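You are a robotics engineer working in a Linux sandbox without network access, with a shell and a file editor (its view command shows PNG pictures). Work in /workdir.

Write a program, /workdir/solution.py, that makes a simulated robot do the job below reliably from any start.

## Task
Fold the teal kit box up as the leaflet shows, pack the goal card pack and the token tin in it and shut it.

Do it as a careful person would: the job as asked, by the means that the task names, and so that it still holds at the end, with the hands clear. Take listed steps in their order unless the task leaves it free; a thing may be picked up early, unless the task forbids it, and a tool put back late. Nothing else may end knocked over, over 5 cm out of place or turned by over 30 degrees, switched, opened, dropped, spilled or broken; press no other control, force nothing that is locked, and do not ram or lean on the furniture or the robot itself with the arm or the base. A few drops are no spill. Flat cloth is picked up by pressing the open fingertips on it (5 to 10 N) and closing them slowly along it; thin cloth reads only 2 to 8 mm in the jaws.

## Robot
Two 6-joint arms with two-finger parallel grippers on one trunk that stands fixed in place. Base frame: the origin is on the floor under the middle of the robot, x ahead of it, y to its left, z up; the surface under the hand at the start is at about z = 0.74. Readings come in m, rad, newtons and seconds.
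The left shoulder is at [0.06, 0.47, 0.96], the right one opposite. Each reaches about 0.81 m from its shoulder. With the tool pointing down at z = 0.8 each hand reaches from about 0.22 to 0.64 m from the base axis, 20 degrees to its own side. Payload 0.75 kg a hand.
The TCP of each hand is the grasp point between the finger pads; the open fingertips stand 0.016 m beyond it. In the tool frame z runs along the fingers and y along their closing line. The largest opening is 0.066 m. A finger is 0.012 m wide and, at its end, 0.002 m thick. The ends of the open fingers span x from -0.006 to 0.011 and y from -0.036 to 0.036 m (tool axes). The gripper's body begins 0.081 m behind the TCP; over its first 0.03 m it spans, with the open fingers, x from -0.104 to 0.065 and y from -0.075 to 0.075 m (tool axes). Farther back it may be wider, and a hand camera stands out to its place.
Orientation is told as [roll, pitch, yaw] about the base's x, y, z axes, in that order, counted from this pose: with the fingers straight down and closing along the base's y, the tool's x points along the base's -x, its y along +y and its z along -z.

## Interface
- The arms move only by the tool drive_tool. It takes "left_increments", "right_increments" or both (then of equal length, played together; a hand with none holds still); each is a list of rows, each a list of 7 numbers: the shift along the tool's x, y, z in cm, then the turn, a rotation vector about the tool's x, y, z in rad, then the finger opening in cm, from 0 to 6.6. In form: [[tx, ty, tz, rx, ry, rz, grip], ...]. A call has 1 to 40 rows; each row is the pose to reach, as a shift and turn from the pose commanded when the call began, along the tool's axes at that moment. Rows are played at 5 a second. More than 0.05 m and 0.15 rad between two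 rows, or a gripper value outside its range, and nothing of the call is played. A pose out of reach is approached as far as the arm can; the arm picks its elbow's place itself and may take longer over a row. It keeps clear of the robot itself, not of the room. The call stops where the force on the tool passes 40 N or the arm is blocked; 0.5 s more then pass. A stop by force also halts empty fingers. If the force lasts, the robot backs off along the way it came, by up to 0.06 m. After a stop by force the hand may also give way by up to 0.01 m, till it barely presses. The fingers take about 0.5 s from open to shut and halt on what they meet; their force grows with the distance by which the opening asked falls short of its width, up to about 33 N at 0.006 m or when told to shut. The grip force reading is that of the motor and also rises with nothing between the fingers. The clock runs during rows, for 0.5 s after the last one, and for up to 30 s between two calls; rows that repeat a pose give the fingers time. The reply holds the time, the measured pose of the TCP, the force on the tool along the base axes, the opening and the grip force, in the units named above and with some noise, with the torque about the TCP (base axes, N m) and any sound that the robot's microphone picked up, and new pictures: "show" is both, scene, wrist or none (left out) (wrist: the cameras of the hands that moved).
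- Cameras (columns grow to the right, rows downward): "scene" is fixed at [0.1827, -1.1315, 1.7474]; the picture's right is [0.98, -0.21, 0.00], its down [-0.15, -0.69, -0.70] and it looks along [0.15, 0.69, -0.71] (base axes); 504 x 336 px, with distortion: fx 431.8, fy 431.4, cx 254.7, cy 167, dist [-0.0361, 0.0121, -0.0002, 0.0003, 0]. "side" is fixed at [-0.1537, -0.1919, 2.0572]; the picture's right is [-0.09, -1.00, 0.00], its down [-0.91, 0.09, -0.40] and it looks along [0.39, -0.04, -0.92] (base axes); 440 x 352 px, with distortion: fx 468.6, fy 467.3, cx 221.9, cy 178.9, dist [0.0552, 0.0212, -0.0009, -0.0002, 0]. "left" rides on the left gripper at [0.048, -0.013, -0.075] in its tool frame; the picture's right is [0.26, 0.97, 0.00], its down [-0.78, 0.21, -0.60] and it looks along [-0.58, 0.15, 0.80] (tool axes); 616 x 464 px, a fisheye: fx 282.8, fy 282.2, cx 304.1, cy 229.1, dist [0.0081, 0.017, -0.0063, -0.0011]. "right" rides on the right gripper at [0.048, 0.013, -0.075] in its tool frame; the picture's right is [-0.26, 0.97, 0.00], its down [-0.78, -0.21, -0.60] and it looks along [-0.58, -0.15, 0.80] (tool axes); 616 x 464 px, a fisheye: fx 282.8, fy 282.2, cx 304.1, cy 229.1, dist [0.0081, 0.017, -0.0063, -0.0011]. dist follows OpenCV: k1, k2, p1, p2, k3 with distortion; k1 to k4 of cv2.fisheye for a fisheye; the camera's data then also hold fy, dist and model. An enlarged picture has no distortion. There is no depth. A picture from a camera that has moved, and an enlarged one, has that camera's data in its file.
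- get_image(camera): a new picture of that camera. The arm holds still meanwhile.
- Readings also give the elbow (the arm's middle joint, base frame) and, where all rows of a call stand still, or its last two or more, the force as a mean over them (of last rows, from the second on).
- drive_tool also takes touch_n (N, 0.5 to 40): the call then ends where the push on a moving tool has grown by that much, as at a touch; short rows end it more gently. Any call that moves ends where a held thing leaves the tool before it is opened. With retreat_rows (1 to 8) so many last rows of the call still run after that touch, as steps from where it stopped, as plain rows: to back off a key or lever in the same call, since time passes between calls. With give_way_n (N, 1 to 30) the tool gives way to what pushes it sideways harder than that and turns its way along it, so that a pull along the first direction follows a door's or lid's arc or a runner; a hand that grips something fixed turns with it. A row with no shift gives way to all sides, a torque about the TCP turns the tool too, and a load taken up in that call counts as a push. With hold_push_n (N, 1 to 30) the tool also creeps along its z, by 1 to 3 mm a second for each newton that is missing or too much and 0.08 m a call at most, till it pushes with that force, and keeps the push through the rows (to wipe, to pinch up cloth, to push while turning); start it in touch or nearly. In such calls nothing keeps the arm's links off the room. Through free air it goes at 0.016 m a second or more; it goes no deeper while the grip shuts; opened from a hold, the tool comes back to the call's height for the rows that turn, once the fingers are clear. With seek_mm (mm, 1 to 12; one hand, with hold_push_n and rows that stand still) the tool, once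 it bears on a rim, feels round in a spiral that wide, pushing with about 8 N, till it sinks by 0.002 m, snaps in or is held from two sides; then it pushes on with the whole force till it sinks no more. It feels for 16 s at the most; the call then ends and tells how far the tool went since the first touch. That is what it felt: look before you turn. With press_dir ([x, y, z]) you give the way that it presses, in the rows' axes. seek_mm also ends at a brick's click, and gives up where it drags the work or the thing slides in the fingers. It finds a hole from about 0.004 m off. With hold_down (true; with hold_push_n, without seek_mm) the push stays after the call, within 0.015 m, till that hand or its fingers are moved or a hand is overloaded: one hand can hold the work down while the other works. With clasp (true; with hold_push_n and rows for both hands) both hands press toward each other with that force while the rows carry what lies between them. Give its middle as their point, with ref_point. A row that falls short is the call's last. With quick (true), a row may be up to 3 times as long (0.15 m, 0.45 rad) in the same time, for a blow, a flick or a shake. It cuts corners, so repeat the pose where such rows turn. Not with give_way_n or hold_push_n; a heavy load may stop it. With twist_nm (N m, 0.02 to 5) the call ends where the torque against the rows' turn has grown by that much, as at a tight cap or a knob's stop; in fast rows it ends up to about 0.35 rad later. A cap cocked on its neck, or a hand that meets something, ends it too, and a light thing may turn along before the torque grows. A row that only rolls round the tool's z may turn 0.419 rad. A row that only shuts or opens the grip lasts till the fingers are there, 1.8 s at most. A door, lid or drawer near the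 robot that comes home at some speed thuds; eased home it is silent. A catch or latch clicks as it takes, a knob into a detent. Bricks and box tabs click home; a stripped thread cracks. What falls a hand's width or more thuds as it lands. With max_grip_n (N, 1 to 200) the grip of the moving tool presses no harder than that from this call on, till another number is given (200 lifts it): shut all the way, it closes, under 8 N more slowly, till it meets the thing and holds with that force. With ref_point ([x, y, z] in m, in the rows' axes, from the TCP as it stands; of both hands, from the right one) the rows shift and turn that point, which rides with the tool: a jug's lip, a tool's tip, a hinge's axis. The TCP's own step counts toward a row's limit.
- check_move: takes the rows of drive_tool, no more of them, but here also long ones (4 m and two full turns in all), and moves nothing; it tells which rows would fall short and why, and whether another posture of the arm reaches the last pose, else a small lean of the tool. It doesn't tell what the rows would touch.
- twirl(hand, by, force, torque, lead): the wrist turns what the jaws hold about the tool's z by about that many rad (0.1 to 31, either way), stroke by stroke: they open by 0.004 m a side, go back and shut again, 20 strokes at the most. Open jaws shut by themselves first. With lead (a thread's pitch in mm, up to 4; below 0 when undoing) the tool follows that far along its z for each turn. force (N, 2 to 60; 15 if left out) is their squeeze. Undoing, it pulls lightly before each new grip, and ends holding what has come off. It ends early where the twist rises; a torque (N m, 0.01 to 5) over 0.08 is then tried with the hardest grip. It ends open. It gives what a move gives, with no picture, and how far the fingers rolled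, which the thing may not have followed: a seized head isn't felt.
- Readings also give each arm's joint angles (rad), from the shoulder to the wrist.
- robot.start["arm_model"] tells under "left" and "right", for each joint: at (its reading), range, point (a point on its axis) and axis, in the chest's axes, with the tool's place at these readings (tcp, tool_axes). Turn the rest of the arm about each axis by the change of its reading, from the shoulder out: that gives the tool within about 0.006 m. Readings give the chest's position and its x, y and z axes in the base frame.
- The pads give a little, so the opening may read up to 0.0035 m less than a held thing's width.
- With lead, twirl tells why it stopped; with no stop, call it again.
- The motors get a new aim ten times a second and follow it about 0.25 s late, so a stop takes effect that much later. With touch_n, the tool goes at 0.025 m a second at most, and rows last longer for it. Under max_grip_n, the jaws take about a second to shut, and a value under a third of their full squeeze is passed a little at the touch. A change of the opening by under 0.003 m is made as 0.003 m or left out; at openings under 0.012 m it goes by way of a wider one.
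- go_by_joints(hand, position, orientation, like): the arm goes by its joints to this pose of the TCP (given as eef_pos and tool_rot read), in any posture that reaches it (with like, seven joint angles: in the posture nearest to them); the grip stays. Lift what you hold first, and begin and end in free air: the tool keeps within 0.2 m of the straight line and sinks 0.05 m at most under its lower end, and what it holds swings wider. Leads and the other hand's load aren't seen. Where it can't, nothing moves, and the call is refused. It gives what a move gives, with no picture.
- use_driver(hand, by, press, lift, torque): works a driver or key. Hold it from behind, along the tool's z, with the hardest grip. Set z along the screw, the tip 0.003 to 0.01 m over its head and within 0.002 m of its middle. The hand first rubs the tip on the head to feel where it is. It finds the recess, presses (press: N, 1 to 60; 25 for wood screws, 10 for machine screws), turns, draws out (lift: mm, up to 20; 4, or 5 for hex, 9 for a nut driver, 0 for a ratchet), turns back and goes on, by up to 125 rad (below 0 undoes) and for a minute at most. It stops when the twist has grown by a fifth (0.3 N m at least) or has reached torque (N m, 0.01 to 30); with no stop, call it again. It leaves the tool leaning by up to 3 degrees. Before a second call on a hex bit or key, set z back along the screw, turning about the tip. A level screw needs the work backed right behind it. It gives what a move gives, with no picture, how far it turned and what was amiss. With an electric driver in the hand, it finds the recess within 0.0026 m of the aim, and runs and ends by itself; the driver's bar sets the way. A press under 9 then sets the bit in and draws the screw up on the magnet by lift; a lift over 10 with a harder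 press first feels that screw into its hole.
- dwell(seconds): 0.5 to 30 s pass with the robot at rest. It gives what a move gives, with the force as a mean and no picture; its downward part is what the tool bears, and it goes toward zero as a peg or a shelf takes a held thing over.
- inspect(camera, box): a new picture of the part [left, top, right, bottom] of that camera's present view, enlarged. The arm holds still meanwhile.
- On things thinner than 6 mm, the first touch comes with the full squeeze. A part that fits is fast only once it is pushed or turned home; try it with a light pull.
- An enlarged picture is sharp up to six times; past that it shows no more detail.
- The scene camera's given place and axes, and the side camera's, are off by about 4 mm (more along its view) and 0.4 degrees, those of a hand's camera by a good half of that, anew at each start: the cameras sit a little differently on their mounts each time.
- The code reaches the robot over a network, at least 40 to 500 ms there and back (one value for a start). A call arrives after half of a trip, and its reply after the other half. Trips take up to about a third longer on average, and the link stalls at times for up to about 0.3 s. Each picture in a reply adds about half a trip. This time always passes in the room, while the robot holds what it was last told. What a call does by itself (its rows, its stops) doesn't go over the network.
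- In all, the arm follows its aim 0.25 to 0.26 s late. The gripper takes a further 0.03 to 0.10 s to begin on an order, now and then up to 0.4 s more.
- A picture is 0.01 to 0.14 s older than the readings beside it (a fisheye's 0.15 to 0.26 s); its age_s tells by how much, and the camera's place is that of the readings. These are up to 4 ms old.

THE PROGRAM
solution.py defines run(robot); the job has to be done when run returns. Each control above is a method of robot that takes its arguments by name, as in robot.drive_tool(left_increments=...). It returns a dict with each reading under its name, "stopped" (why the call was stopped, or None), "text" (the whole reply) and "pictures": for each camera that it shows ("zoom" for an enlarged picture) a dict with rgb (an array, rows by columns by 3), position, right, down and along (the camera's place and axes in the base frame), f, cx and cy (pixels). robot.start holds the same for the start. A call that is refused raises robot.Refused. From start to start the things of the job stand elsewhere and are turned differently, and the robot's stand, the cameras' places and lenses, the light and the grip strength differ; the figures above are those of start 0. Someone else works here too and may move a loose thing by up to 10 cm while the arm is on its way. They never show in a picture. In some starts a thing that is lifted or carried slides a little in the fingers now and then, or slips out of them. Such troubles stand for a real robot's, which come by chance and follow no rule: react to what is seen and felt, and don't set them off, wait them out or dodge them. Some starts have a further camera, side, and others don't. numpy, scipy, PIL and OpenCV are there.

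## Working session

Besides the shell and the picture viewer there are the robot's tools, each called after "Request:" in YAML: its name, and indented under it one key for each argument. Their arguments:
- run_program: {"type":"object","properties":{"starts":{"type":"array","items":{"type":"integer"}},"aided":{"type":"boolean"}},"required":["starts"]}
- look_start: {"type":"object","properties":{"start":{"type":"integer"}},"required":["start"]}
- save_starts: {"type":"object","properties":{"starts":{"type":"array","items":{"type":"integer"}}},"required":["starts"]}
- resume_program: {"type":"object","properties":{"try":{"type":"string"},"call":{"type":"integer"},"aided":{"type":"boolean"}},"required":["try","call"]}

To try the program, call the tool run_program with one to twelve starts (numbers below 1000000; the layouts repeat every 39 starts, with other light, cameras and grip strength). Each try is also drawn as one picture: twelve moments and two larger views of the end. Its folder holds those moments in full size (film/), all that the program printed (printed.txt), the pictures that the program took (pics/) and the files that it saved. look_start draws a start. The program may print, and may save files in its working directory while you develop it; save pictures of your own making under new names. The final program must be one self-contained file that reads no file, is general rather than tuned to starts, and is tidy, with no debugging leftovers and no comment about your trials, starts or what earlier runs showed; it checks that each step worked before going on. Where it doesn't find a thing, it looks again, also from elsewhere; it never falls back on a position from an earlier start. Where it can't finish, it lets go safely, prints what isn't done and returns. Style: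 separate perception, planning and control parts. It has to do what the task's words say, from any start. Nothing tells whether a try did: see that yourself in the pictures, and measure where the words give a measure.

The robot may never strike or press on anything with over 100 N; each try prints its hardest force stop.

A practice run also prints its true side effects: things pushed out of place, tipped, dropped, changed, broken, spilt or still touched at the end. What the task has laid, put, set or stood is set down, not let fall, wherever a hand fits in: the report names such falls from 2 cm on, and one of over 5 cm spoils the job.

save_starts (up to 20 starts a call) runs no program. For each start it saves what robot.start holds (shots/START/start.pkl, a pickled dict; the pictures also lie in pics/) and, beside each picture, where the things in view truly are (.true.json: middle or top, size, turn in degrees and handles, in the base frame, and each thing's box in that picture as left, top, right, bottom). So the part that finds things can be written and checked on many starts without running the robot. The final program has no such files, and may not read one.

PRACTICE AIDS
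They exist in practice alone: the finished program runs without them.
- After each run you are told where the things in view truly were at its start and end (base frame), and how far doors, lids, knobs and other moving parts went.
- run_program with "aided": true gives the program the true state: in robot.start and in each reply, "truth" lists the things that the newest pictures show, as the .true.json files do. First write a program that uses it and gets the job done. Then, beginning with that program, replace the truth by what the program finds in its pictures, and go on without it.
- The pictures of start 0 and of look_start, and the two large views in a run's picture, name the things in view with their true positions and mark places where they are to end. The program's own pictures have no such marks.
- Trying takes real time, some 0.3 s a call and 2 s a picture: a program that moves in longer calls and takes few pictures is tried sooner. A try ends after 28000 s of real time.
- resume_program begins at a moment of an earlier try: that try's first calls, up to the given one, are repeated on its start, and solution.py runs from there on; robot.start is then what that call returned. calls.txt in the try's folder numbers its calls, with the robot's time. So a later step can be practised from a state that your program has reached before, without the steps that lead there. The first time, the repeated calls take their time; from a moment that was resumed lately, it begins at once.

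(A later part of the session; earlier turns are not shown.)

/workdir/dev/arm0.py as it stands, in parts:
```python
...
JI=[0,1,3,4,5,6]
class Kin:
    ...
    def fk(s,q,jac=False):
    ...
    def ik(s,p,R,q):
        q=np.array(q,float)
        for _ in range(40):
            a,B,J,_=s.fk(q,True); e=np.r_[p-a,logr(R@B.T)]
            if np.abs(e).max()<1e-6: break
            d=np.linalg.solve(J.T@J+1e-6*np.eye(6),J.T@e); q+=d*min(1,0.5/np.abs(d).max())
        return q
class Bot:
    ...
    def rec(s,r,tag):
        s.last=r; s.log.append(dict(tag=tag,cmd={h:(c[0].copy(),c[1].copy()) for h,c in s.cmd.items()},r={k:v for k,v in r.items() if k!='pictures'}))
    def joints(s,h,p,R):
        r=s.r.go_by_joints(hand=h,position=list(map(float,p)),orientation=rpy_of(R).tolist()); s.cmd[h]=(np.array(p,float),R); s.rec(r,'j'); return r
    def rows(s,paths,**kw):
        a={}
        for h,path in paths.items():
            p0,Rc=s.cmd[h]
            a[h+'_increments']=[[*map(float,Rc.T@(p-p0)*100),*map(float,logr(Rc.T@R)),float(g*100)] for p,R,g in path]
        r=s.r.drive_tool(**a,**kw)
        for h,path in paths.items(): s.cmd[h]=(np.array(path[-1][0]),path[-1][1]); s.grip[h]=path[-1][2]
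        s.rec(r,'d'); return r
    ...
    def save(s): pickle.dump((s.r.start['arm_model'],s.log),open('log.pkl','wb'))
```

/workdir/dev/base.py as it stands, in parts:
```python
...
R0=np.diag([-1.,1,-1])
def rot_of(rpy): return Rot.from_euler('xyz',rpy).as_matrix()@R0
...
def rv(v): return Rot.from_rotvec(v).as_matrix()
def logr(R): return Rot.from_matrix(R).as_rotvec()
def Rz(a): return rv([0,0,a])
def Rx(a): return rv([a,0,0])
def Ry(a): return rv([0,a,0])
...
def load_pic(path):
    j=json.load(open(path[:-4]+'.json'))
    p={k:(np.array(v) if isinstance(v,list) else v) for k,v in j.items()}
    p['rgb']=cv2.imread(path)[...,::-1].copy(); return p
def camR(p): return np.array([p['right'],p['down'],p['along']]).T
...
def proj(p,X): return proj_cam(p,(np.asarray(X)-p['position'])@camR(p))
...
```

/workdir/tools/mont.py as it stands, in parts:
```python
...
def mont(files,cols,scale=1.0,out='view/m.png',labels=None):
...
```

View /workdir/view/m.png

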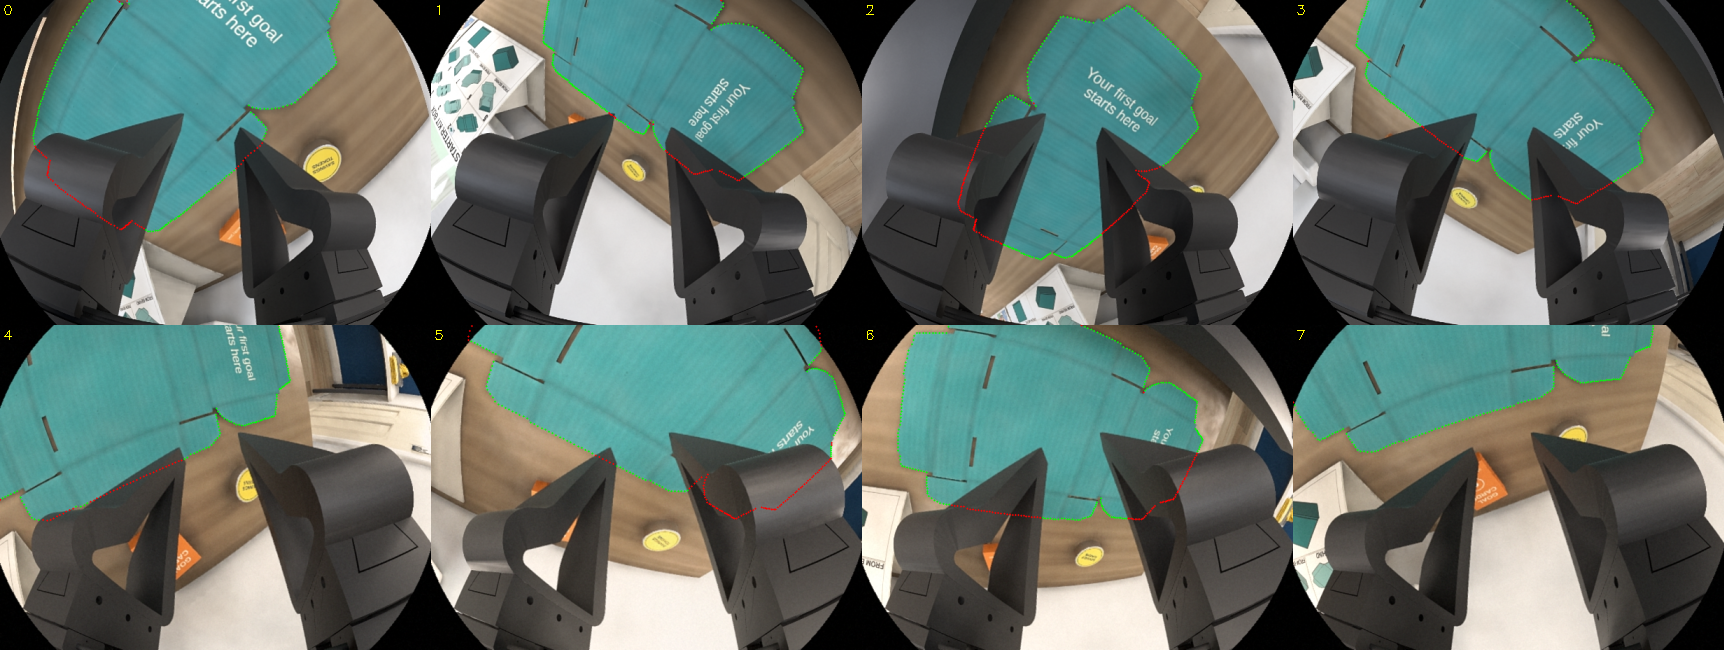

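```bash
cd /workdir; cat > /tmp/c.py <<'E'
import sys; sys.path.insert(0,'/workdir/dev')
from arm0 import *
np.set_printoptions(precision=4,suppress=True,linewidth=170)
am,log=pickle.load(open(sys.argv[1]+'/log.pkl','rb'))
h='right'
K=Kin(am[h],np.array([0,0,.96])); rows=[];prev=None;pq=None
for e in log:
    if h not in e['cmd']: continue
    r=e['r']; q=np.array(r[h+'_joint angles'])[JI]; p,R,J,P=K.fk(q,True)
    qc=K.ik(*e['cmd'][h],q)
    if prev is not None and (np.abs(qc-prev).max()>1e-4 or (e['tag']=='w' and e.get('h')==h)):
        hand=p-R[:,2]*0.12
        mom=lambda X,j: np.cross(X-P[j],[0,0,-1])@J[3:,j]
        rows.append((q-qc,qc-prev,q-pq,[mom(hand,j) for j in range(6)],e['tag'],qc-(pqc if e['tag']=='w' else prev)))
    pqc=prev;prev=qc;pq=q
E=np.array([r[0] for r in rows]);DC=np.array([r[1] for r in rows]);DQ=np.array([r[2] for r in rows]);M=np.array([r[3] for r in rows]);W=np.array([r[4]=='w' for r in rows])
print('dwell change rms',np.sqrt((DQ[W]**2).mean(0)))
for j in range(6):
    m=(np.abs(DQ[:,j])>0.008)&~W; s=np.sign(DQ[m,j])
    A=np.c_[np.ones(m.sum()),M[m,j],s,s*np.abs(M[m,j])]
    c=np.linalg.lstsq(A,E[m,j],rcond=1e-4)[0]; print(j,m.sum(),c,'res',(E[m,j]-A@c).std().round(4),'M range',M[m,j].min().round(2),M[m,j].max().round(2))
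for j in (1,2):
    o=np.argsort(DQ[:,j]); print(j,[(int(DQ[i,j]*1000),int(E[i,j]*1000),int(M[i,j]*100)) for i in o if not W[i]])
E
python3 /tmp/c.py runs/004_start0
python3 - <<'E'
import sys; sys.path.insert(0,'/workdir/dev'); sys.path.insert(0,'/workdir/tools')
from arm0 import *; from mont import mont
am,log=pickle.load(open('runs/004_start0/log.pkl','rb'))
P=[e for e in log if 'pic' in e]
ims=[]
for e in (P[1],P[0],P[17],P[16]):
    pic=e['pic'];h=e['h'];r=e['r']; p=np.array(r[h+'_eef_pos']); R=rot_of(r[h+'_tool_rot']); w=r[h+'_width']
    print(h,w,R.T@(pic['position']-p),(R.T@camR(pic)).T.round(3).tolist())
    im=cv2.resize((255*(pic['rgb'][...,::-1]/255.)**0.55).astype(np.uint8),None,fx=2,fy=2,interpolation=cv2.INTER_CUBIC)
    for s in (-1,1):
        for z in (0.016,0,-0.02,-0.04,-0.06):
            for x in ((-0.006,0.006,0.011) if z>0.01 else (-0.02,-0.01,0,0.01,0.02,0.03)):
                uv=proj(pic,p+R@[x,s*w/2,z])*2+0.5; cv2.circle(im,tuple(int(a) for a in uv),2,(0,0,255) if x==0 else (0,255,255),-1)
    ims.append(im[280:860,150:1130])
mont(ims,2,0.85)
E
```

```text
dwell change rms [0.0003 0.0023 0.0036 0.0039 0.0029 0.004 ]
0 52 [-0.0001  0.     -0.0017  0.    ] res 0.0017 M range 0.0 0.0
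1 42 [ 0.008   0.0203  0.0048 -0.0388] res 0.0067 M range 0.23 0.52
2 61 [-0.0129  0.0786 -0.0082  0.0057] res 0.0049 M range 0.25 0.3
3 60 [-0.0004  0.1181 -0.0031 -0.0346] res 0.0028 M range -0.04 0.01
4 64 [-0.0015  0.1722 -0.0032 -0.0184] res 0.0043 M range -0.02 0.03
5 62 [ 0.0001 -0.     -0.0032 -0.    ] res 0.0042 M range -0.0 0.0
1 [(-1042, 14, 23), (-194, 37, 46), (-154, 34, 47), (-148, 30, 43), (-98, 36, 48), (-97, 24, 45), (-66, 37, 49), (-53, 30, 42), (-51, 37, 47), (-38, 34, 49), (-37, 12, 46), (-36, 33, 46), (-30, 33, 47), (-30, 0, 49), (-27, 31, 44), (-27, 31, 42), (-26, 27, 48), (-19, 38, 45), (-18, 38, 47), (-12, 33, 49), (-9, 38, 48), (-7, 33, 45), (-7, 34, 48), (-7, 35, 48), (-4, 34, 48), (-2, 38, 49), (-2, 5, 48), (-2, 34, 44), (-2, 25, 42), (-2, 18, 48), (-1, 18, 42), (0, 12, 48), (0, 6, 45), (0, 21, 45), (0, 25, 47), (0, 18, 49), (0, 25, 46), (0, 39, 51), (0, 22, 46), (0, 17, 46), (0, 11, 46), (0, 34, 46), (4, 5, 48), (5, 4, 45), (11, 6, 44), (12, 4, 49), (14, 2, 48), (15, 4, 43), (16, 5, 47), (19, 1, 48), (21, 11, 49), (21, 1, 50), (23, 3, 45), (27, 3, 47), (40, 4, 51), (42, 5, 43), (45, 1, 45), (65, 0, 50), (83, 1, 48), (85, 6, 51), (109, 5, 45), (173, 3, 46), (201, 2, 51), (271, 1, 51), (949, 4, 48)]
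2 [(-379, 15, 28), (-326, 23, 28), (-315, 22, 27), (-218, 18, 25), (-209, 20, 26), (-190, 16, 28), (-163, 21, 29), (-161, 15, 28), (-129, 17, 28), (-87, 15, 27), (-86, 16, 28), (-79, 5, 27), (-74, 15, 25), (-64, 12, 24), (-60, 16, 28), (-48, 13, 27), (-48, 9, 26), (-44, 11, 30), (-42, 16, 28), (-31, 8, 27), (-26, 18, 27), (-23, 20, 29), (-22, 17, 27), (-20, 13, 27), (-15, 15, 29), (-14, 10, 26), (-9, 11, 29), (-9, 14, 26), (-6, 15, 29), (-6, 16, 28), (0, 13, 29), (6, 7, 26), (9, 0, 28), (16, -2, 27), (16, 0, 28), (18, 0, 29), (20, 2, 27), (24, 1, 26), (26, 0, 27), (30, -1, 24), (31, 6, 27), (36, 4, 25), (41, -3, 27), (42, 9, 27), (44, 5, 27), (45, 2, 27), (58, 0, 24), (76, -9, 25), (84, 2, 26), (88, 0, 26), (96, 3, 27), (100, 0, 29), (102, -5, 25), (103, 21, 27), (106, 2, 27), (110, 4, 27), (112, 0, 25), (119, -2, 27), (125, 0, 26), (131, -3, 28), (138, 4, 25), (177, 0, 27), (201, 4, 26), (219, -4, 28), (383, 16, 29)]
left 0.066 [ 0.04685491 -0.01355121 -0.07566797] [[0.257, 0.966, -0.001], [-0.776, 0.206, -0.596], [-0.576, 0.154, 0.803]]
left 0.0299 [ 0.04708832 -0.01239695 -0.07643177] [[0.256, 0.967, 0.001], [-0.776, 0.206, -0.596], [-0.576, 0.152, 0.803]]
right 0.066 [ 0.04897779  0.01285699 -0.0756163 ] [[-0.257, 0.966, -0.0], [-0.775, -0.206, -0.597], [-0.577, -0.153, 0.802]]
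right 0.0299 [ 0.0488481   0.01240467 -0.07574165] [[-0.257, 0.966, 0.001], [-0.776, -0.206, -0.596], [-0.576, -0.154, 0.803]]
```

View /workdir/view/m.png

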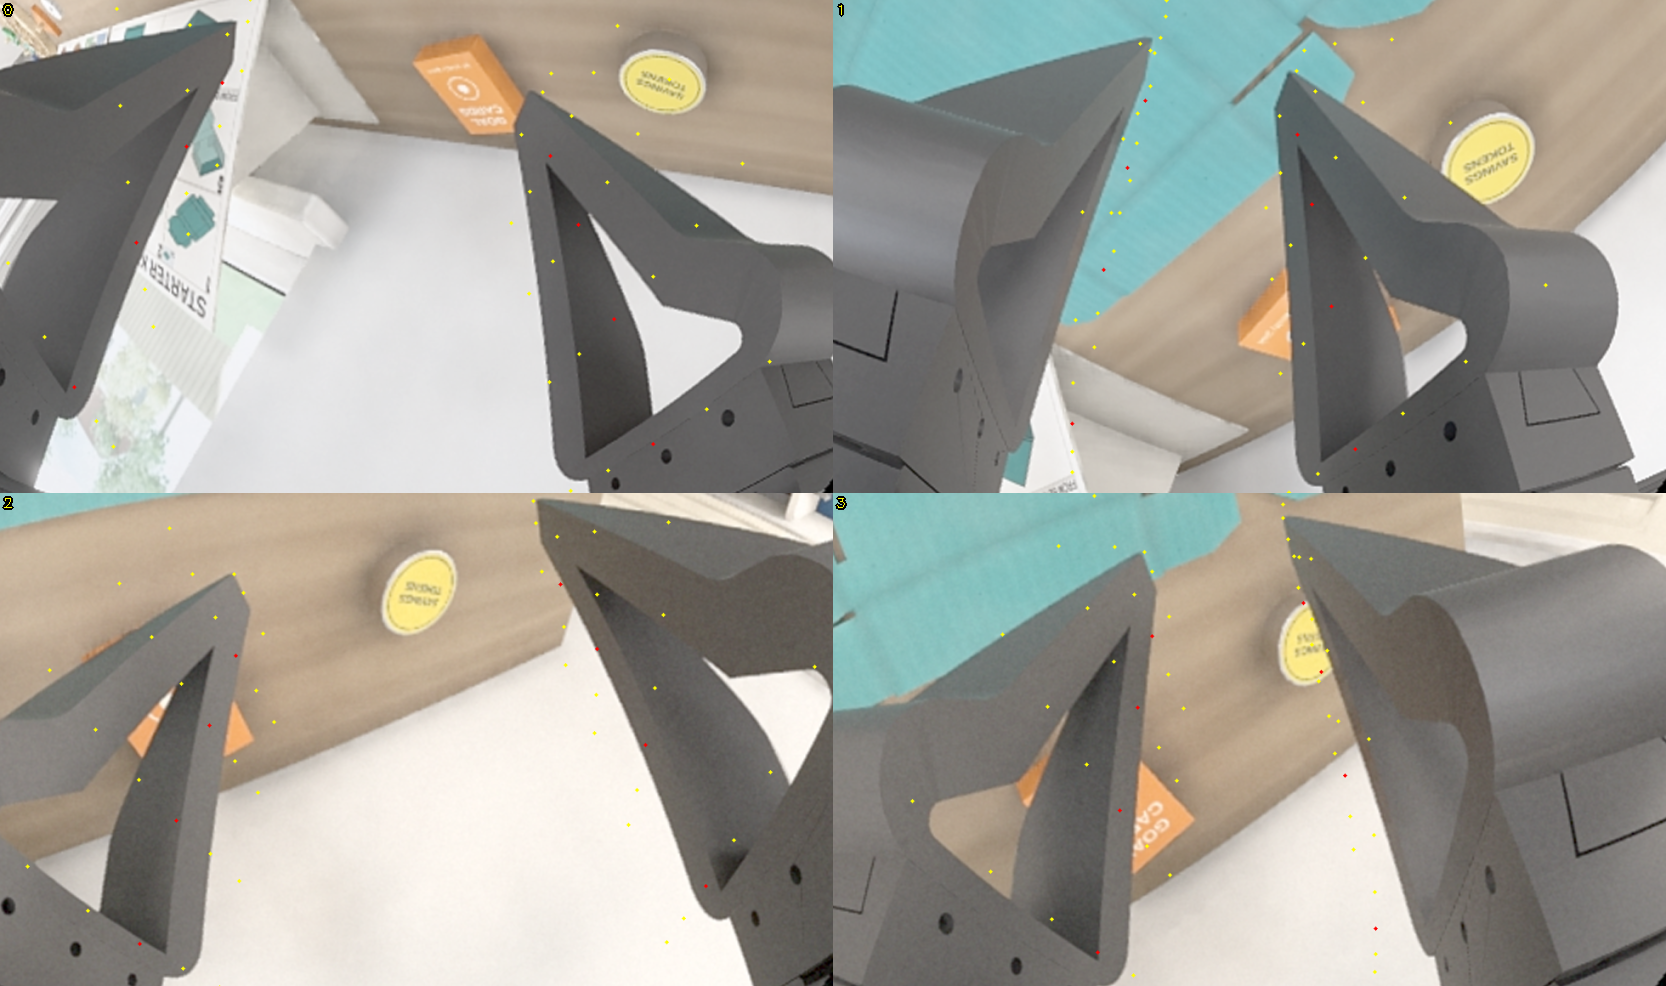

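```bash
cd /workdir; cat > /tmp/d.py <<'E'
import sys; sys.path.insert(0,'/workdir/dev'); sys.path.insert(0,'/workdir/tools')
from arm0 import *; from flatfit import *
from scipy.optimize import least_squares
np.set_printoptions(precision=2,suppress=True,linewidth=170)
am,log=pickle.load(open('runs/004_start0/log.pkl','rb'))
for h in ('left','right'):
    K=Kin(am[h],np.array([0,0,.96])); obs=[]
    sg=1 if h=='left' else -1
    for i,e in enumerate(log):
        if e.get('h')!=h: continue
        pic=e['pic']; r=e['r']; q=np.array(r[h+'_joint angles'])[JI]
        pc,Rc,n,m,sd,res=fit(pic,[0.326,-0.105],-2.96*D)
        p,R,J,P=K.fk(q,True); hand=p-R[:,2]*0.12-R[:,0]*0.02
        mom=np.array([np.cross(hand-P[j],[0,0,-1])@J[3:,j] for j in range(6)])
        qprev=np.array(log[i-2]['r'][h+'_joint angles'])[JI]
        pp=pic['position']; A=J[3:].T
        Jc=np.vstack([np.cross(A,pp-P).T,A.T])
        obs.append((Jc,mom,np.sign(q-qprev),R,np.r_[pc-pp,logr(Rc@camR(pic).T)],J,pp,p))
    for name,use in (('offs+mount',(1,0,0)),('+sag',(1,1,0)),('+sag+backlash',(1,1,1))):
        rows=[];y=[]
        for Jc,mom,s,R,d,J,pp,p in obs:
            M=np.zeros((6,6)); M[:3,:3]=R; M[3:,3:]=R
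            rows.append(np.c_[Jc,M,Jc*mom*use[1],Jc*s*use[2]]); y.append(d)
        W=np.array([1/0.0005]*3+[1/0.002]*3); A=np.vstack([r*W[:,None] for r in rows]); Y=np.concatenate([d*W for d in y])
        pr=1/np.array([0.03]*6+[0.0015]*3+[0.003]*3+[0.01,0.05,0.05,0.5,0.5,0.5]+[0.01]*6)
        x=np.linalg.solve(A.T@A+np.diag(pr**2),A.T@Y); res=(Y-A@x).reshape(-1,6)/W
        print(h,name,'res mm',res[:,:3].std(0)*1000,'deg',res[:,3:].std(0)/D,'\n  off deg',x[:6]/D,'mount',x[6:9]*1000,x[9:12]/D,'\n  sag',x[12:18]/D,'bl',x[18:]/D)
E
python3 /tmp/d.py
```

```text
left offs+mount res mm [0.88 0.42 0.57] deg [0.08 0.18 0.06] 
  off deg [ 0.35  0.07 -0.07 -0.97  0.07 -0.41] mount [ 2.96  1.1  -2.08] [-0.13 -0.26 -0.02] 
  sag [0. 0. 0. 0. 0. 0.] bl [0. 0. 0. 0. 0. 0.]
left +sag res mm [0.88 0.39 0.46] deg [0.07 0.18 0.07] 
  off deg [ 0.35  0.59 -0.59 -0.96  0.11 -0.39] mount [ 3.    1.08 -2.47] [-0.13 -0.24 -0.02] 
  sag [ 0.   -0.91  1.67 -1.48 -3.81 -7.35] bl [0. 0. 0. 0. 0. 0.]
left +sag+backlash res mm [0.86 0.38 0.45] deg [0.07 0.17 0.07] 
  off deg [ 0.35  0.63 -0.67 -0.96  0.14 -0.39] mount [ 3.    1.11 -2.56] [-0.13 -0.24 -0.02] 
  sag [ 0.   -0.96  1.94 -1.96 -5.5  -9.93] bl [-0.01  0.   -0.    0.   -0.03  0.03]
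right offs+mount res mm [0.73 1.06 0.81] deg [0.17 0.19 0.1 ] 
  off deg [-0.99  0.82 -1.04  1.05  2.01  0.67] mount [-2.21  0.18  0.23] [-0.04 -0.01 -0.01] 
  sag [0. 0. 0. 0. 0. 0.] bl [0. 0. 0. 0. 0. 0.]
right +sag res mm [0.77 1.07 0.69] deg [0.16 0.16 0.09] 
  off deg [-0.99  1.58 -1.48  1.01  2.06  0.6 ] mount [-1.9   0.1  -0.06] [-0.02  0.07 -0.01] 
  sag [ 0.   -1.44  1.35 -4.96 -5.94 15.24] bl [0. 0. 0. 0. 0. 0.]
right +sag+backlash res mm [0.8  1.06 0.63] deg [0.16 0.15 0.09] 
  off deg [-0.98  1.51 -0.94  1.01  2.    0.57] mount [-1.94  0.09 -0.4 ] [-0.02  0.08 -0.01] 
  sag [ 0.   -1.26 -0.41 -6.77 -6.82 20.83] bl [-0.01 -0.04 -0.05 -0.01 -0.04  0.06]
```

```bash
cd /workdir; cat > dev/arm1.py <<'E'
from arm0 import *
np.set_printoptions(precision=1,suppress=True,linewidth=170)
CAL0={'left':np.array([0.35,0.07,-0.07,-0.97,0.07,-0.41])*D,'right':np.array([-0.99,0.82,-1.04,1.05,2.01,0.67])*D}
def att(head,lean=0,side=0):
    # head: direction of hand's front (-x), lean: fingers point toward head, side: fingers point to head+90
    return Rz(head*D)@Rx(side*D)@Ry(-lean*D)@R0
class Exp(Bot):
    def __init__(s,robot,cal=CAL0):
        super().__init__(robot); s.cal=cal; s.sg={h:np.zeros(6) for h in s.kin}; s.qd={}; s.des={}; s.bias={h:np.zeros(6) for h in s.kin}; s.T={}
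        s.truth(robot.start); s.setbox()
        if os.path.exists('/workdir/dev/state.pkl') and robot.start['t']>1:
            st=pickle.load(open('/workdir/dev/state.pkl','rb')); k=min(st,key=lambda t:abs(t-robot.start['t'])); print('resume',k,robot.start['t']); s.__dict__.update(st[k])
        s.states={}
    def rec(s,r,tag):
        super().rec(r,tag); s.truth(r)
    def mark(s,name=''):
        import copy
        s.states[s.last['t']]=copy.deepcopy({k:getattr(s,k) for k in('cmd','grip','sg','qd','des','bias','T','c','Rb')}); pickle.dump(s.states,open('state.pkl','wb')); print('mark',name,s.last['t'])
    def truth(s,r):
        for t in r.get('truth',[]): s.T[t['name'].replace('teal kit box ','')]=t
    def setbox(s):
        b=s.T['teal kit box']; s.c=np.array([*b['centre'][:2],0.74]); s.Rb=Rz(b['yaw']*D)
    def ang(s,*names):
        b=s.T['teal kit box']; now={t['name'].replace('teal kit box ','') for t in s.last.get('truth',[])}
        return ' '.join('%s=%s%s'%(''.join(w[0] for w in n.split()),s.T.get(n,{}).get('now'),'' if n in now else '?') for n in names)+' box %s %s %s'%(b['centre'],b['yaw'],b['tilt'])
    def err(s,h,q,sg):
        p,R,J,P=s.kin[h].fk(q,True); hand=p-R[:,2]*0.12
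        M=np.array([np.cross(hand-P[j],[0,0,-1])@J[3:,j] for j in range(6)])
        sag=np.array([0,0.04,0.032,0.12,0.15,0])*M
        fr=np.array([0.0017,0.002+0.028*abs(M[1]),0.0075,0.003,0.003,0.003])
        return sag-fr*sg+s.bias[h]
    def true(s,h):
        return s.kin[h].fk(s.q(h)+s.cal[h])
    def tip(s,h,pt):
        p,R=s.true(h); return s.Rb.T@(p+R@pt-s.c)*1000
    def W(s,uvw,Rl,pt):
        R=s.Rb@Rl; return s.c+s.Rb@np.array(uvw,float)/1000-R@pt,R
    def init(s,h,p,R):
        s.joints(h,p,R); s.qd[h]=s.kin[h].ik(p,R,s.q(h)); s.des[h]=s.kin[h].fk(s.qd[h]+s.cal[h])
    def plan(s,h,way,v=0.02,w=0.08):
        out=[]; p0,Rc=s.des[h]; g0=s.grip[h]
        for p,R,g in way:
            d=logr(Rc.T@R); n=int(max(1,np.ceil(max(np.linalg.norm(p-p0)/v,np.linalg.norm(d)/w))))
            g=g0 if g is None else g
            out+=[(p0+(p-p0)*(i/n),Rc@rv(d*i/n),g) for i in range(1,n+1)]; p0,Rc,g0=p,R,g
        return out
    def run(s,paths,**kw):
        n=max(map(len,paths.values())); C={}
        for h,path in paths.items():
            path=path+[path[-1]]*(n-len(path)); K=s.kin[h]; C[h]=[]; ref=s.qd[h].copy(); q=s.qd[h]
            for p,R,g in path:
                q=K.ik(p,R,q+s.cal[h])-s.cal[h]
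                assert np.linalg.norm(K.fk(q+s.cal[h])[0]-p)<1e-3 and q[2]>0.1 and (q>K.rng[:,0]+.03).all() and (q<K.rng[:,1]-.03).all(),('reach',h,p,q/D)
                m=np.abs(q-ref)>0.002; s.sg[h]=np.where(m,np.sign(q-ref),s.sg[h]); ref=np.where(m,q,ref)
                C[h].append((*K.fk(q-s.err(h,q,s.sg[h])),g))
            s.qd[h]=q; s.des[h]=path[-1][:2]
        for i in range(0,n,40):
            r=s.rows({h:c[i:i+40] for h,c in C.items()},**(kw if i+40>=n else {}))
            ex=[l for l in r['text'].split('\n') if ':' not in l[:45] or l.startswith('stopped') or 'sound' in l]
            if r['stopped'] or ex: print('!!',r['t'],r['stopped'],ex)
        return r
    def go(s,h,uvw,Rl,pt,g=None,v=0.02,w=0.08,**kw):
        return s.run({h:s.plan(h,[(*s.W(uvw,Rl,pt),g)],v,w)},**kw)
    def path(s,h,pts,Rl,pt,g=None,v=0.004,w=0.06,**kw):
        Rl=Rl if isinstance(Rl,list) else [Rl]*len(pts)
        return s.run({h:s.plan(h,[(*s.W(x,r,pt),g) for x,r in zip(pts,Rl)],v,w)},**kw)
    def dev(s,h): return (s.q(h)-s.qd[h])*1000
    def zoom(s,cam,uvw,half):
        p=s.r.start['pictures'].get(cam) if 'pictures' in s.r.start and cam in s.r.start['pictures'] else load_pic('/workdir/shots/0/pics/000_%s.png'%cam)
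        c=proj(p,s.c+s.Rb@np.array(uvw)/1000); r=s.r.inspect(camera=cam,box=[int(c[0]-half*1.3),int(c[1]-half),int(c[0]+half*1.3),int(c[1]+half)]); s.truth(r); s.last=dict(s.last,truth=r.get('truth',[])); return r
    def pic(s,cam):
        r=s.r.get_image(camera=cam); s.truth(r); s.last=dict(s.last,truth=r.get('truth',[])); return r
import os
E
cat > solution.py <<'E'
import sys,os; sys.path.insert(0,'/workdir/dev')
from arm1 import *
def run(robot):
    b=Exp(robot); sys.stdout=open('out.txt','w',buffering=1)
    b.init('left',np.array([0.35,0.08,1.0]),R0); b.init('right',np.array([0.33,-0.28,1.0]),R0)
    C=np.array([0.009,0,0.016]); HL=att(-80,30)
    b.go('left',[10,130,60],HL,C,0.066); b.go('left',[10,130,10],HL,C,v=0.01); print('L',b.tip('left',C),b.dev('left'))
    for z in (6,3,0,-3,-6,-10,-15):
        r=b.go('left',[10,130,z],HL,C); print('L',z,b.tip('left',C),b.dev('left'),r['left_force'])
    HR=att(90,25); P=np.array([0.009,-0.033,0.016])
    b.go('right',[135,-20,70],HR,P,0.066); b.go('right',[135,-20,10],HR,P,v=0.01); print('R',b.tip('right',P),b.dev('right'))
    for z in (6,3,0,-3):
        r=b.go('right',[135,-20,z],HR,P); print('R',z,b.tip('right',P),b.dev('right'),r['right_force'])
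    b.pic('right'); b.pic('scene'); b.mark('at edge')
    for u in (131,128,125,122,119):
        r=b.go('right',[u,-20,-2],HR,P); print('R',u,b.tip('right',P),b.dev('right'),r['right_force'],b.ang('right side'))
    for a in (5,10,15,20,30,40,50):
        x=[84+43*np.cos(a*D)-7,-20,43*np.sin(a*D)-1]
        r=b.go('right',x,HR,P,v=0.003); print('R',a,np.array(x),b.tip('right',P),b.dev('right'),r['right_force'],b.ang('right side'))
        if a in (10,30): b.pic('right'); b.pic('scene')
    for u in (95,83,70):
        r=b.go('right',[u,-20,28],HR,P,v=0.004); print('R',u,b.tip('right',P),b.dev('right'),r['right_force'],b.ang('right side'))
        b.pic('scene')
        r=b.go('right',[u+30,-20,20],HR,P,v=0.004); print('  back',b.ang('right side'))
    b.save()
E
```

```text
(no output)
```

Request:
run_program:
  starts: [0]
  aided: true

```text
start 0: the program ran to its end; ended at 48 s after 44 calls; force stops 0; side effects: kit box lid is still touched; picture: runs/005_start0/film.png
truly, at the start (base frame, m): teal kit box middle [0.326, -0.105, 0.741], turned -3.0 degrees; goal card pack middle [0.554, -0.119, 0.749], turned -78.0 degrees; teal kit box inside top [0.326, -0.103, 0.743], turned -3.0 degrees; token tin middle [0.527, 0.025, 0.749], turned -111.0 degrees; teal kit box inner wall middle [0.319, -0.247, 0.741], turned to 0.0 degrees (shut 90.0, open 0.0); teal kit box wall top middle [0.32, -0.223, 0.741], turned to -0.0 degrees (shut 90.0, open 0.0); teal kit box front wall middle [0.321, -0.198, 0.741], turned to -0.0 degrees (shut 90.0, open 0.0); teal kit box right front ear middle [0.426, -0.206, 0.741], turned to -0.0 degrees (shut 90.0, open 0.0); teal kit box lid middle [0.336, 0.076, 0.741], turned to 0.0 degrees (shut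 90.0, open 0.0); teal kit box back wall middle [0.331, -0.012, 0.741], turned to -0.0 degrees (shut 90.0, open 0.0); teal kit box left front ear middle [0.216, -0.194, 0.741], turned to -0.0 degrees (shut 90.0, open 0.0); teal kit box right lid wing middle [0.432, 0.074, 0.741], turned to 0.0 degrees (shut 90.0, open 0.0); box leaflet middle [0.529, -0.475, 0.873], turned -90.0 degrees; teal kit box right back ear middle [0.436, -0.018, 0.741], turned to 0.0 degrees (shut 90.0, open 0.0); teal kit box lid flap middle [0.34, 0.159, 0.741], turned to 0.0 degrees (shut 90.0, open 0.0); teal kit box left lid wing middle [0.241, 0.084, 0.741], turned to 0.0 degrees (shut 90.0, open 0.0)
truly, at the end (base frame, m): teal kit box middle [0.334, -0.116, 0.742], turned -3.0 degrees; goal card pack middle [0.554, -0.119, 0.749], turned -78.0 degrees; teal kit box inside top [0.334, -0.115, 0.743], turned -3.0 degrees; token tin middle [0.527, 0.025, 0.749], turned -111.0 degrees; teal kit box back wall middle [0.338, -0.023, 0.741], turned to -0.0 degrees (shut 90.0, open 0.0); teal kit box lid middle [0.342, 0.065, 0.741], turned to 0.0 degrees (shut 90.0, open 0.0); teal kit box right side middle [0.439, -0.121, 0.742], turned to -0.0 degrees (shut 90.0, open 0.0); teal kit box right lid wing middle [0.437, 0.063, 0.742], turned to 0.1 degrees (shut 90.0, open 0.0); teal kit box right back ear middle [0.443, -0.028, 0.742], turned to 0.0 degrees (shut 90.0, open 0.0); teal kit box right front ear middle [0.435, -0.216, 0.742], turned to 0.0 degrees (shut 90.0, open 0.0); teal kit box front wall middle [0.33, -0.21, 0.742], turned to 0.0 degrees (shut 90.0, open 0.0); teal kit box left lid wing middle [0.246, 0.072, 0.742], turned to 0.1 degrees (shut 90.0, open 0.0); teal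 kit box left back ear middle [0.233, -0.019, 0.742], turned to 0.0 degrees (shut 90.0, open 0.0); teal kit box wall top middle [0.329, -0.234, 0.742], turned to -0.0 degrees (shut 90.0, open 0.0); teal kit box lid flap middle [0.345, 0.148, 0.742], turned to 0.0 degrees (shut 90.0, open 0.0); teal kit box inner wall middle [0.328, -0.259, 0.742], turned to -0.0 degrees (shut 90.0, open 0.0)
truly, parts that move: teal kit box inner wall turns from 90 (shut) to 0 (open) degrees: 0 at the start, 0 to 0 on the way, -0 at the end; teal kit box wall top turns from 90 (shut) to 0 (open) degrees: -0 at the start, -0 to -0 on the way, -0 at the end; teal kit box front wall turns from 90 (shut) to 0 (open) degrees: -0 at the start, -0 to -0 on the way, 0 at the end; teal kit box right front ear turns from 90 (shut) to 0 (open) degrees: -0 at the start, -0 to -0 on the way, 0 at the end; teal kit box lid turns from 90 (shut) to 0 (open) degrees: 0 at the start, 0 to 0 on the way, 0 at the end; teal kit box back wall turns from 90 (shut) to 0 (open) degrees: -0 at the start, -0 to -0 on the way, -0 at the end; teal kit box left front ear turns from 90 (shut) to 0 (open) degrees: -0 at the start, -0 to -0 on the way, -0 at the end; teal kit box right lid wing turns from 90 (shut) to 0 (open) degrees: 0 at the start, 0 to 0.1 on the way, 0.1 at the end
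```

```bash
cd /workdir; cat $(ls -d runs/* | tail -1)/out.txt
```

```text
!! 6.4 None ["left joints allow a turn about the tool's z of: [1.92, -4.014]"]
!! 7.9 None ["left joints allow a turn about the tool's z of: [1.92, -4.189]"]
L [ 10.8 132.3   9. ] [-2.8 -0.1  3.1 -7.2 -1.1  4.8]
!! 8.7 None ["left joints allow a turn about the tool's z of: [1.92, -4.189]"]
L 6 [  9.8 133.    4.2] [ -2.8   0.3   4.  -10.2   2.3   7.9] [-1.2, 1.3, 2.4]
!! 9.4 None ["left joints allow a turn about the tool's z of: [1.745, -4.189]"]
L 3 [ 10.2 132.3   2.5] [-2.8 -1.9  4.8 -3.8  0.   1.4] [-1.3, 1.7, 4.3]
!! 10.2 None ["left joints allow a turn about the tool's z of: [1.745, -4.189]"]
L 0 [ 10.7 131.9   1.9] [-2.8 -7.1  5.7 -5.7  0.6  1. ] [-3.1, 3.9, 7.1]
!! 11.0 None ["left joints allow a turn about the tool's z of: [1.745, -4.189]"]
L -3 [ 11.2 131.1   1.5] [ -2.8 -12.4   6.7  -2.7   0.1   0.9] [-4.4, 6.9, 13.7]
!! 11.7 None ["left joints allow a turn about the tool's z of: [1.745, -4.189]"]
L -6 [ 11.3 130.2   1.1] [ -2.8 -17.7   7.8   2.2   1.6   0.9] [-6.3, 9.6, 17.2]
!! 12.5 None ["left joints allow a turn about the tool's z of: [1.745, -4.363]"]
L -10 [ 11.7 129.3   0.3] [ -2.8 -24.5   9.4   6.    2.3  -2.9] [-4.6, 10.4, 21.2]
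!! 13.3 None ["left joints allow a turn about the tool's z of: [1.745, -4.363]"]
L -15 [ 16.1 123.5   1. ] [ -2.8 -25.9  -6.4  14.7   2.3  -3.2] [-7.3, 10.9, 22.3]
!! 18.1 None ["right joints allow a turn about the tool's z of: [4.363, -1.745]"]
!! 19.8 None ["right joints allow a turn about the tool's z of: [4.363, -1.571]"]
R [134.5 -21.3   9.2] [-2.   0.2  2.4  1.6  1.7  1.3]
!! 20.6 None ["right joints allow a turn about the tool's z of: [4.363, -1.571]"]
R 6 [134.6 -21.3   4.8] [-2.   0.9  3.   3.1 -0.2 -1.6] [0.9, 0.9, 3.4]
!! 21.3 None ["right joints allow a turn about the tool's z of: [4.363, -1.571]"]
R 3 [133.9 -21.6   1.5] [-2.   0.9  3.5  2.4  2.  -1.7] [-0.7, -0.1, 3.0]
!! 22.1 None ["right joints allow a turn about the tool's z of: [4.363, -1.571]"]
R 0 [134.3 -20.9   1. ] [-2.  -4.2  4.1  3.6  3.1 -1.8] [-2.1, -2.4, 6.4]
!! 22.9 None ["right joints allow a turn about the tool's z of: [4.363, -1.571]"]
R -3 [135.2 -21.2   0.4] [-4.  -9.3  4.9  4.8  5.2  0.2] [-3.9, -4.5, 10.7]
mark at edge 22.9
!! 23.8 None ["right joints allow a turn about the tool's z of: [4.363, -1.571]"]
R 131 [135.9 -20.3   1.8] [-7.6 -3.8 -5.5  3.9  1.3 -9.9] [7.2, 2.5, -1.7] rs=-0.0 box [0.333, -0.116, 0.741] -2.0 0
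!! 24.9 None ["right joints allow a turn about the tool's z of: [4.363, -1.571]"]
R 128 [133.9 -20.9   1.8] [-9.9 -3.6 -5.7  7.7 -0.2 -7.4] [6.9, 3.6, -2.2] rs=-0.0 box [0.334, -0.116, 0.742] -3.0 0
!! 25.6 None ["right joints allow a turn about the tool's z of: [4.363, -1.571]"]
R 125 [131.9 -21.6   1.5] [-11.2  -2.4  -7.9   2.4   0.3  -0.9] [7.8, 3.7, -2.0] rs=-0.0 box [0.334, -0.116, 0.742] -3.0 0
!! 26.4 None ["right joints allow a turn about the tool's z of: [4.538, -1.571]"]
R 122 [129.1 -21.5   1.6] [-10.6  -2.3  -8.9  -1.9  -0.2   1.6] [6.8, 3.7, -2.1] rs=-0.0 box [0.334, -0.116, 0.742] -3.0 0
!! 27.1 None ["right joints allow a turn about the tool's z of: [4.538, -1.571]"]
R 119 [124.3 -21.8   1.2] [-9.  -4.2 -3.8 -0.3 -0.8  4.1] [6.8, 2.7, -2.0] rs=-0.0 box [0.334, -0.116, 0.742] -3.0 0
!! 28.1 None ["right joints allow a turn about the tool's z of: [4.363, -1.571]"]
R 5 [119.8 -20.    2.7] [119.  -21.6   0.9] [ 0.3  0.9  5.2 -2.3 -4.8  3.1] [4.9, 3.1, -5.5] rs=-0.0 box [0.334, -0.116, 0.742] -3.0 0
!! 29.1 None ["right joints allow a turn about the tool's z of: [4.363, -1.571]"]
R 10 [119.3 -20.    6.5] [119.6 -21.2   6.3] [-0.4 -1.4  2.7 -5.1 -3.3  6. ] [5.2, 3.9, -5.8] rs=-0.0 box [0.334, -0.116, 0.742] -3.0 0
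!! 30.2 None ["right joints allow a turn about the tool's z of: [4.363, -1.571]"]
R 15 [118.5 -20.   10.1] [118.1 -20.1  10.5] [ 2.4 -2.2  2.3 -5.5 -3.1  8.2] [6.2, 4.2, -6.3] rs=-0.0 box [0.334, -0.116, 0.742] -3.0 0
!! 31.1 None ["right joints allow a turn about the tool's z of: [4.363, -1.571]"]
R 20 [117.4 -20.   13.7] [117.7 -20.2  13. ] [ 1.7  1.2 -0.1 -6.7 -4.2  7.7] [5.4, 4.0, -6.2] rs=-0.0 box [0.334, -0.116, 0.742] -3.0 0
!! 32.3 None ["right joints allow a turn about the tool's z of: [4.363, -1.571]"]
R 30 [114.2 -20.   20.5] [114.9 -21.3  19.8] [-1.1  0.7  0.3 -7.9 -1.1  6.1] [5.6, 4.2, -4.8] rs=-0.0 box [0.334, -0.116, 0.742] -3.0 0
!! 33.6 None ["right joints allow a turn about the tool's z of: [4.363, -1.571]"]
R 40 [109.9 -20.   26.6] [109.8 -21.8  25.8] [-0.6 -0.5  3.2 -7.8 -1.9  6. ] [6.2, 3.9, -6.0] rs=-0.0 box [0.334, -0.116, 0.742] -3.0 0
!! 34.8 None ["right joints allow a turn about the tool's z of: [4.363, -1.571]"]
R 50 [104.6 -20.   31.9] [105.4 -20.7  31.8] [  0.3   0.1  -0.8 -10.3  -1.4   7.7] [5.7, 4.3, -5.1] rs=-0.0 box [0.334, -0.116, 0.742] -3.0 0
!! 36.0 None ["right joints allow a turn about the tool's z of: [4.363, -1.571]"]
R 95 [ 95.3 -20.6  27.7] [-3.   0.3  1.8  9.  -0.1 -8.5] [5.8, 4.5, -3.8] rs=-0.0 box [0.334, -0.116, 0.742] -3.0 0
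!! 38.2 None ["right joints allow a turn about the tool's z of: [4.363, -1.571]"]
  back rs=-0.0 box [0.334, -0.116, 0.742] -3.0 0
!! 41.0 None ["right joints allow a turn about the tool's z of: [4.363, -1.571]"]
R 83 [ 84.  -20.8  27.6] [-1.8  1.2 -0.9 -2.7 -1.1  6.1] [6.6, 4.3, -4.9] rs=-0.0 box [0.334, -0.116, 0.742] -3.0 0
!! 43.2 None ["right joints allow a turn about the tool's z of: [4.363, -1.571]"]
  back rs=-0.0 box [0.334, -0.116, 0.742] -3.0 0
!! 46.0 None ["right joints allow a turn about the tool's z of: [4.363, -1.571]"]
R 70 [ 70.1 -20.5  27.1] [ -1.2   0.8   4.7  11.5  -6.6 -12.5] [5.5, 3.7, -4.5] rs=-0.0 box [0.334, -0.116, 0.742] -3.0 0
!! 48.2 None ["right joints allow a turn about the tool's z of: [4.363, -1.571]"]
  back rs=-0.0 box [0.334, -0.116, 0.742] -3.0 0
```

```bash
cd /workdir; python3 - <<'E'
s=open('dev/arm1.py').read()
s=s.replace("if ':' not in l[:45] or l.startswith('stopped') or 'sound' in l]","if (':' not in l[:45] or l.startswith('stopped') or 'sound' in l) and 'allow a turn' not in l]")
s=s.replace("return sag-fr*sg+s.bias[h]","return sag-fr*sg+s.bias[h]-J[:3].T@s.load[h]/KP")
s=s.replace("s.T={}\n","s.T={}; s.load={h:np.zeros(3) for h in s.kin}\n").replace("'T','c','Rb')","'T','c','Rb','load')")
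s=s.replace("def att(","KP=np.array([43,265,227,10.4,37,10.4])*1.3\ndef att(")
s=s.replace("    def dev(s,h)","""    def press(s,h,F,n=3):
        s.load[h]=s.Rb@np.array(F,float); return s.run({h:[(*s.des[h],s.grip[h])]*n})
    def dev(s,h)""")
s=s.replace("b=s.T['teal kit box']; s.c=np.array([*b['centre'][:2],0.74]); s.Rb=Rz(b['yaw']*D)","b=s.T['teal kit box']; s.c=np.array([*b['centre'][:2],0.74]); s.Rb=Rz(b['yaw']*D)")
open('dev/arm1.py','w').write(s)
E
cat > solution.py <<'E'
import sys,os; sys.path.insert(0,'/workdir/dev')
from arm1 import *
def run(robot):
    sys.stdout=open('out.txt','w',buffering=1); b=Exp(robot)
    b.init('left',np.array([0.35,0.08,1.0]),R0); b.init('right',np.array([0.33,-0.28,1.0]),R0)
    C=np.array([0.009,0,0.016]); HL=att(-80,30)
    b.go('left',[10,130,60],HL,C,0.066); b.go('left',[10,130,10],HL,C,v=0.01); b.go('left',[10,130,2],HL,C,v=0.003)
    for f in (3,6,9):
        r=b.press('left',[0,0,-f]); print('L',f,b.tip('left',C),b.dev('left'),r['left_force'],b.ang())
    b.setbox()
    HR=att(90,25); P=np.array([0.009,-0.033,0.016])
    b.go('right',[135,-20,70],HR,P,0.066); b.go('right',[135,-20,10],HR,P,v=0.01);b.go('right',[135,-20,0],HR,P,v=0.003)
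    r=b.press('right',[0,0,-1]); print('R',b.tip('right',P),b.dev('right'),r['right_force'])
    b.pic('scene'); b.mark('at edge')
    for u in (128,125,122,119):
        r=b.go('right',[u,-20,0],HR,P,v=0.003); print('R',u,b.tip('right',P),b.dev('right'),b.ang('right side'))
    b.load['right']*=0; b.pic('right');b.pic('scene')
    for a in (5,10,15,20,30,40,50):
        x=[84+43*np.cos(a*D)-8,-20,43*np.sin(a*D)]
        r=b.go('right',x,HR,P,v=0.003); print('R',a,np.array(x),b.tip('right',P),b.dev('right'),b.ang('right side'))
        if a in (10,30): b.pic('right'); b.pic('scene')
    for u in (95,83,70):
        r=b.go('right',[u,-20,28],HR,P,v=0.004); print('R',u,b.tip('right',P),b.dev('right'),b.ang('right side'))
        b.pic('scene')
        r=b.go('right',[u+30,-20,20],HR,P,v=0.004); print('  back',b.ang('right side'))
    b.save()
E
```

```text
(no output)
```

Request:
run_program:
  starts: [0]
  aided: true

```text
start 0: the program ran to its end; ended at 47 s after 39 calls; force stops 0; side effects: kit box lid is still touched; picture: runs/006_start0/film.png
truly, at the start (base frame, m): teal kit box middle [0.326, -0.105, 0.741], turned -3.0 degrees; goal card pack middle [0.554, -0.119, 0.749], turned -78.0 degrees; teal kit box inside top [0.326, -0.103, 0.743], turned -3.0 degrees; token tin middle [0.527, 0.025, 0.749], turned -111.0 degrees; teal kit box inner wall middle [0.319, -0.247, 0.741], turned to 0.0 degrees (shut 90.0, open 0.0); teal kit box wall top middle [0.32, -0.223, 0.741], turned to -0.0 degrees (shut 90.0, open 0.0); teal kit box front wall middle [0.321, -0.198, 0.741], turned to -0.0 degrees (shut 90.0, open 0.0); teal kit box right front ear middle [0.426, -0.206, 0.741], turned to -0.0 degrees (shut 90.0, open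 0.0); teal kit box lid middle [0.336, 0.076, 0.741], turned to 0.0 degrees (shut 90.0, open 0.0); teal kit box back wall middle [0.331, -0.012, 0.741], turned to -0.0 degrees (shut 90.0, open 0.0); teal kit box left front ear middle [0.216, -0.194, 0.741], turned to -0.0 degrees (shut 90.0, open 0.0); teal kit box right lid wing middle [0.432, 0.074, 0.741], turned to 0.0 degrees (shut 90.0, open 0.0); box leaflet middle [0.529, -0.475, 0.873], turned -90.0 degrees; teal kit box right back ear middle [0.436, -0.018, 0.741], turned to 0.0 degrees (shut 90.0, open 0.0); teal kit box lid flap middle [0.34, 0.159, 0.741], turned to 0.0 degrees (shut 90.0, open 0.0); teal kit box left lid wing middle [0.241, 0.084, 0.741], turned to 0.0 degrees (shut 90.0, open 0.0)
truly, at the end (base frame, m): teal kit box middle [0.326, -0.106, 0.742], turned -3.0 degrees; goal card pack middle [0.554, -0.119, 0.749], turned -78.0 degrees; teal kit box inside top [0.326, -0.104, 0.743], turned -3.0 degrees; token tin middle [0.527, 0.025, 0.749], turned -111.0 degrees; teal kit box back wall middle [0.332, -0.012, 0.741], turned to -0.0 degrees (shut 90.0, open 0.0); teal kit box lid middle [0.336, 0.075, 0.741], turned to 0.0 degrees (shut 90.0, open 0.0); teal kit box right side middle [0.432, -0.111, 0.741], turned to 0.0 degrees (shut 90.0, open 0.0); teal kit box right front ear middle [0.426, -0.207, 0.742], turned to 0.0 degrees (shut 90.0, open 0.0); teal kit box right lid wing middle [0.432, 0.073, 0.741], turned to 0.0 degrees (shut 90.0, open 0.0); teal kit box right back ear middle [0.437, -0.019, 0.742], turned to 0.0 degrees (shut 90.0, open 0.0); teal kit box front wall middle [0.321, -0.199, 0.742], turned to -0.0 degrees (shut 90.0, open 0.0); teal kit box left lid wing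 middle [0.241, 0.083, 0.742], turned to 0.0 degrees (shut 90.0, open 0.0); teal kit box left back ear middle [0.226, -0.007, 0.742], turned to -0.0 degrees (shut 90.0, open 0.0); teal kit box wall top middle [0.32, -0.224, 0.742], turned to -0.0 degrees (shut 90.0, open 0.0); teal kit box lid flap middle [0.341, 0.159, 0.741], turned to 0.0 degrees (shut 90.0, open 0.0); teal kit box inner wall middle [0.318, -0.248, 0.742], turned to -0.0 degrees (shut 90.0, open 0.0)
truly, parts that move: teal kit box inner wall turns from 90 (shut) to 0 (open) degrees: 0 at the start, 0 to 0 on the way, -0 at the end; teal kit box wall top turns from 90 (shut) to 0 (open) degrees: -0 at the start, -0 to -0 on the way, -0 at the end; teal kit box front wall turns from 90 (shut) to 0 (open) degrees: -0 at the start, -0 to -0 on the way, -0 at the end; teal kit box right front ear turns from 90 (shut) to 0 (open) degrees: -0 at the start, -0 to -0 on the way, 0 at the end; teal kit box lid turns from 90 (shut) to 0 (open) degrees: 0 at the start, 0 to 0 on the way, 0 at the end; teal kit box back wall turns from 90 (shut) to 0 (open) degrees: -0 at the start, -0 to -0 on the way, -0 at the end; teal kit box left front ear turns from 90 (shut) to 0 (open) degrees: -0 at the start, -0 to -0 on the way, -0 at the end; teal kit box right lid wing turns from 90 (shut) to 0 (open) degrees: 0 at the start, 0 to 0 on the way, 0 at the end
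```

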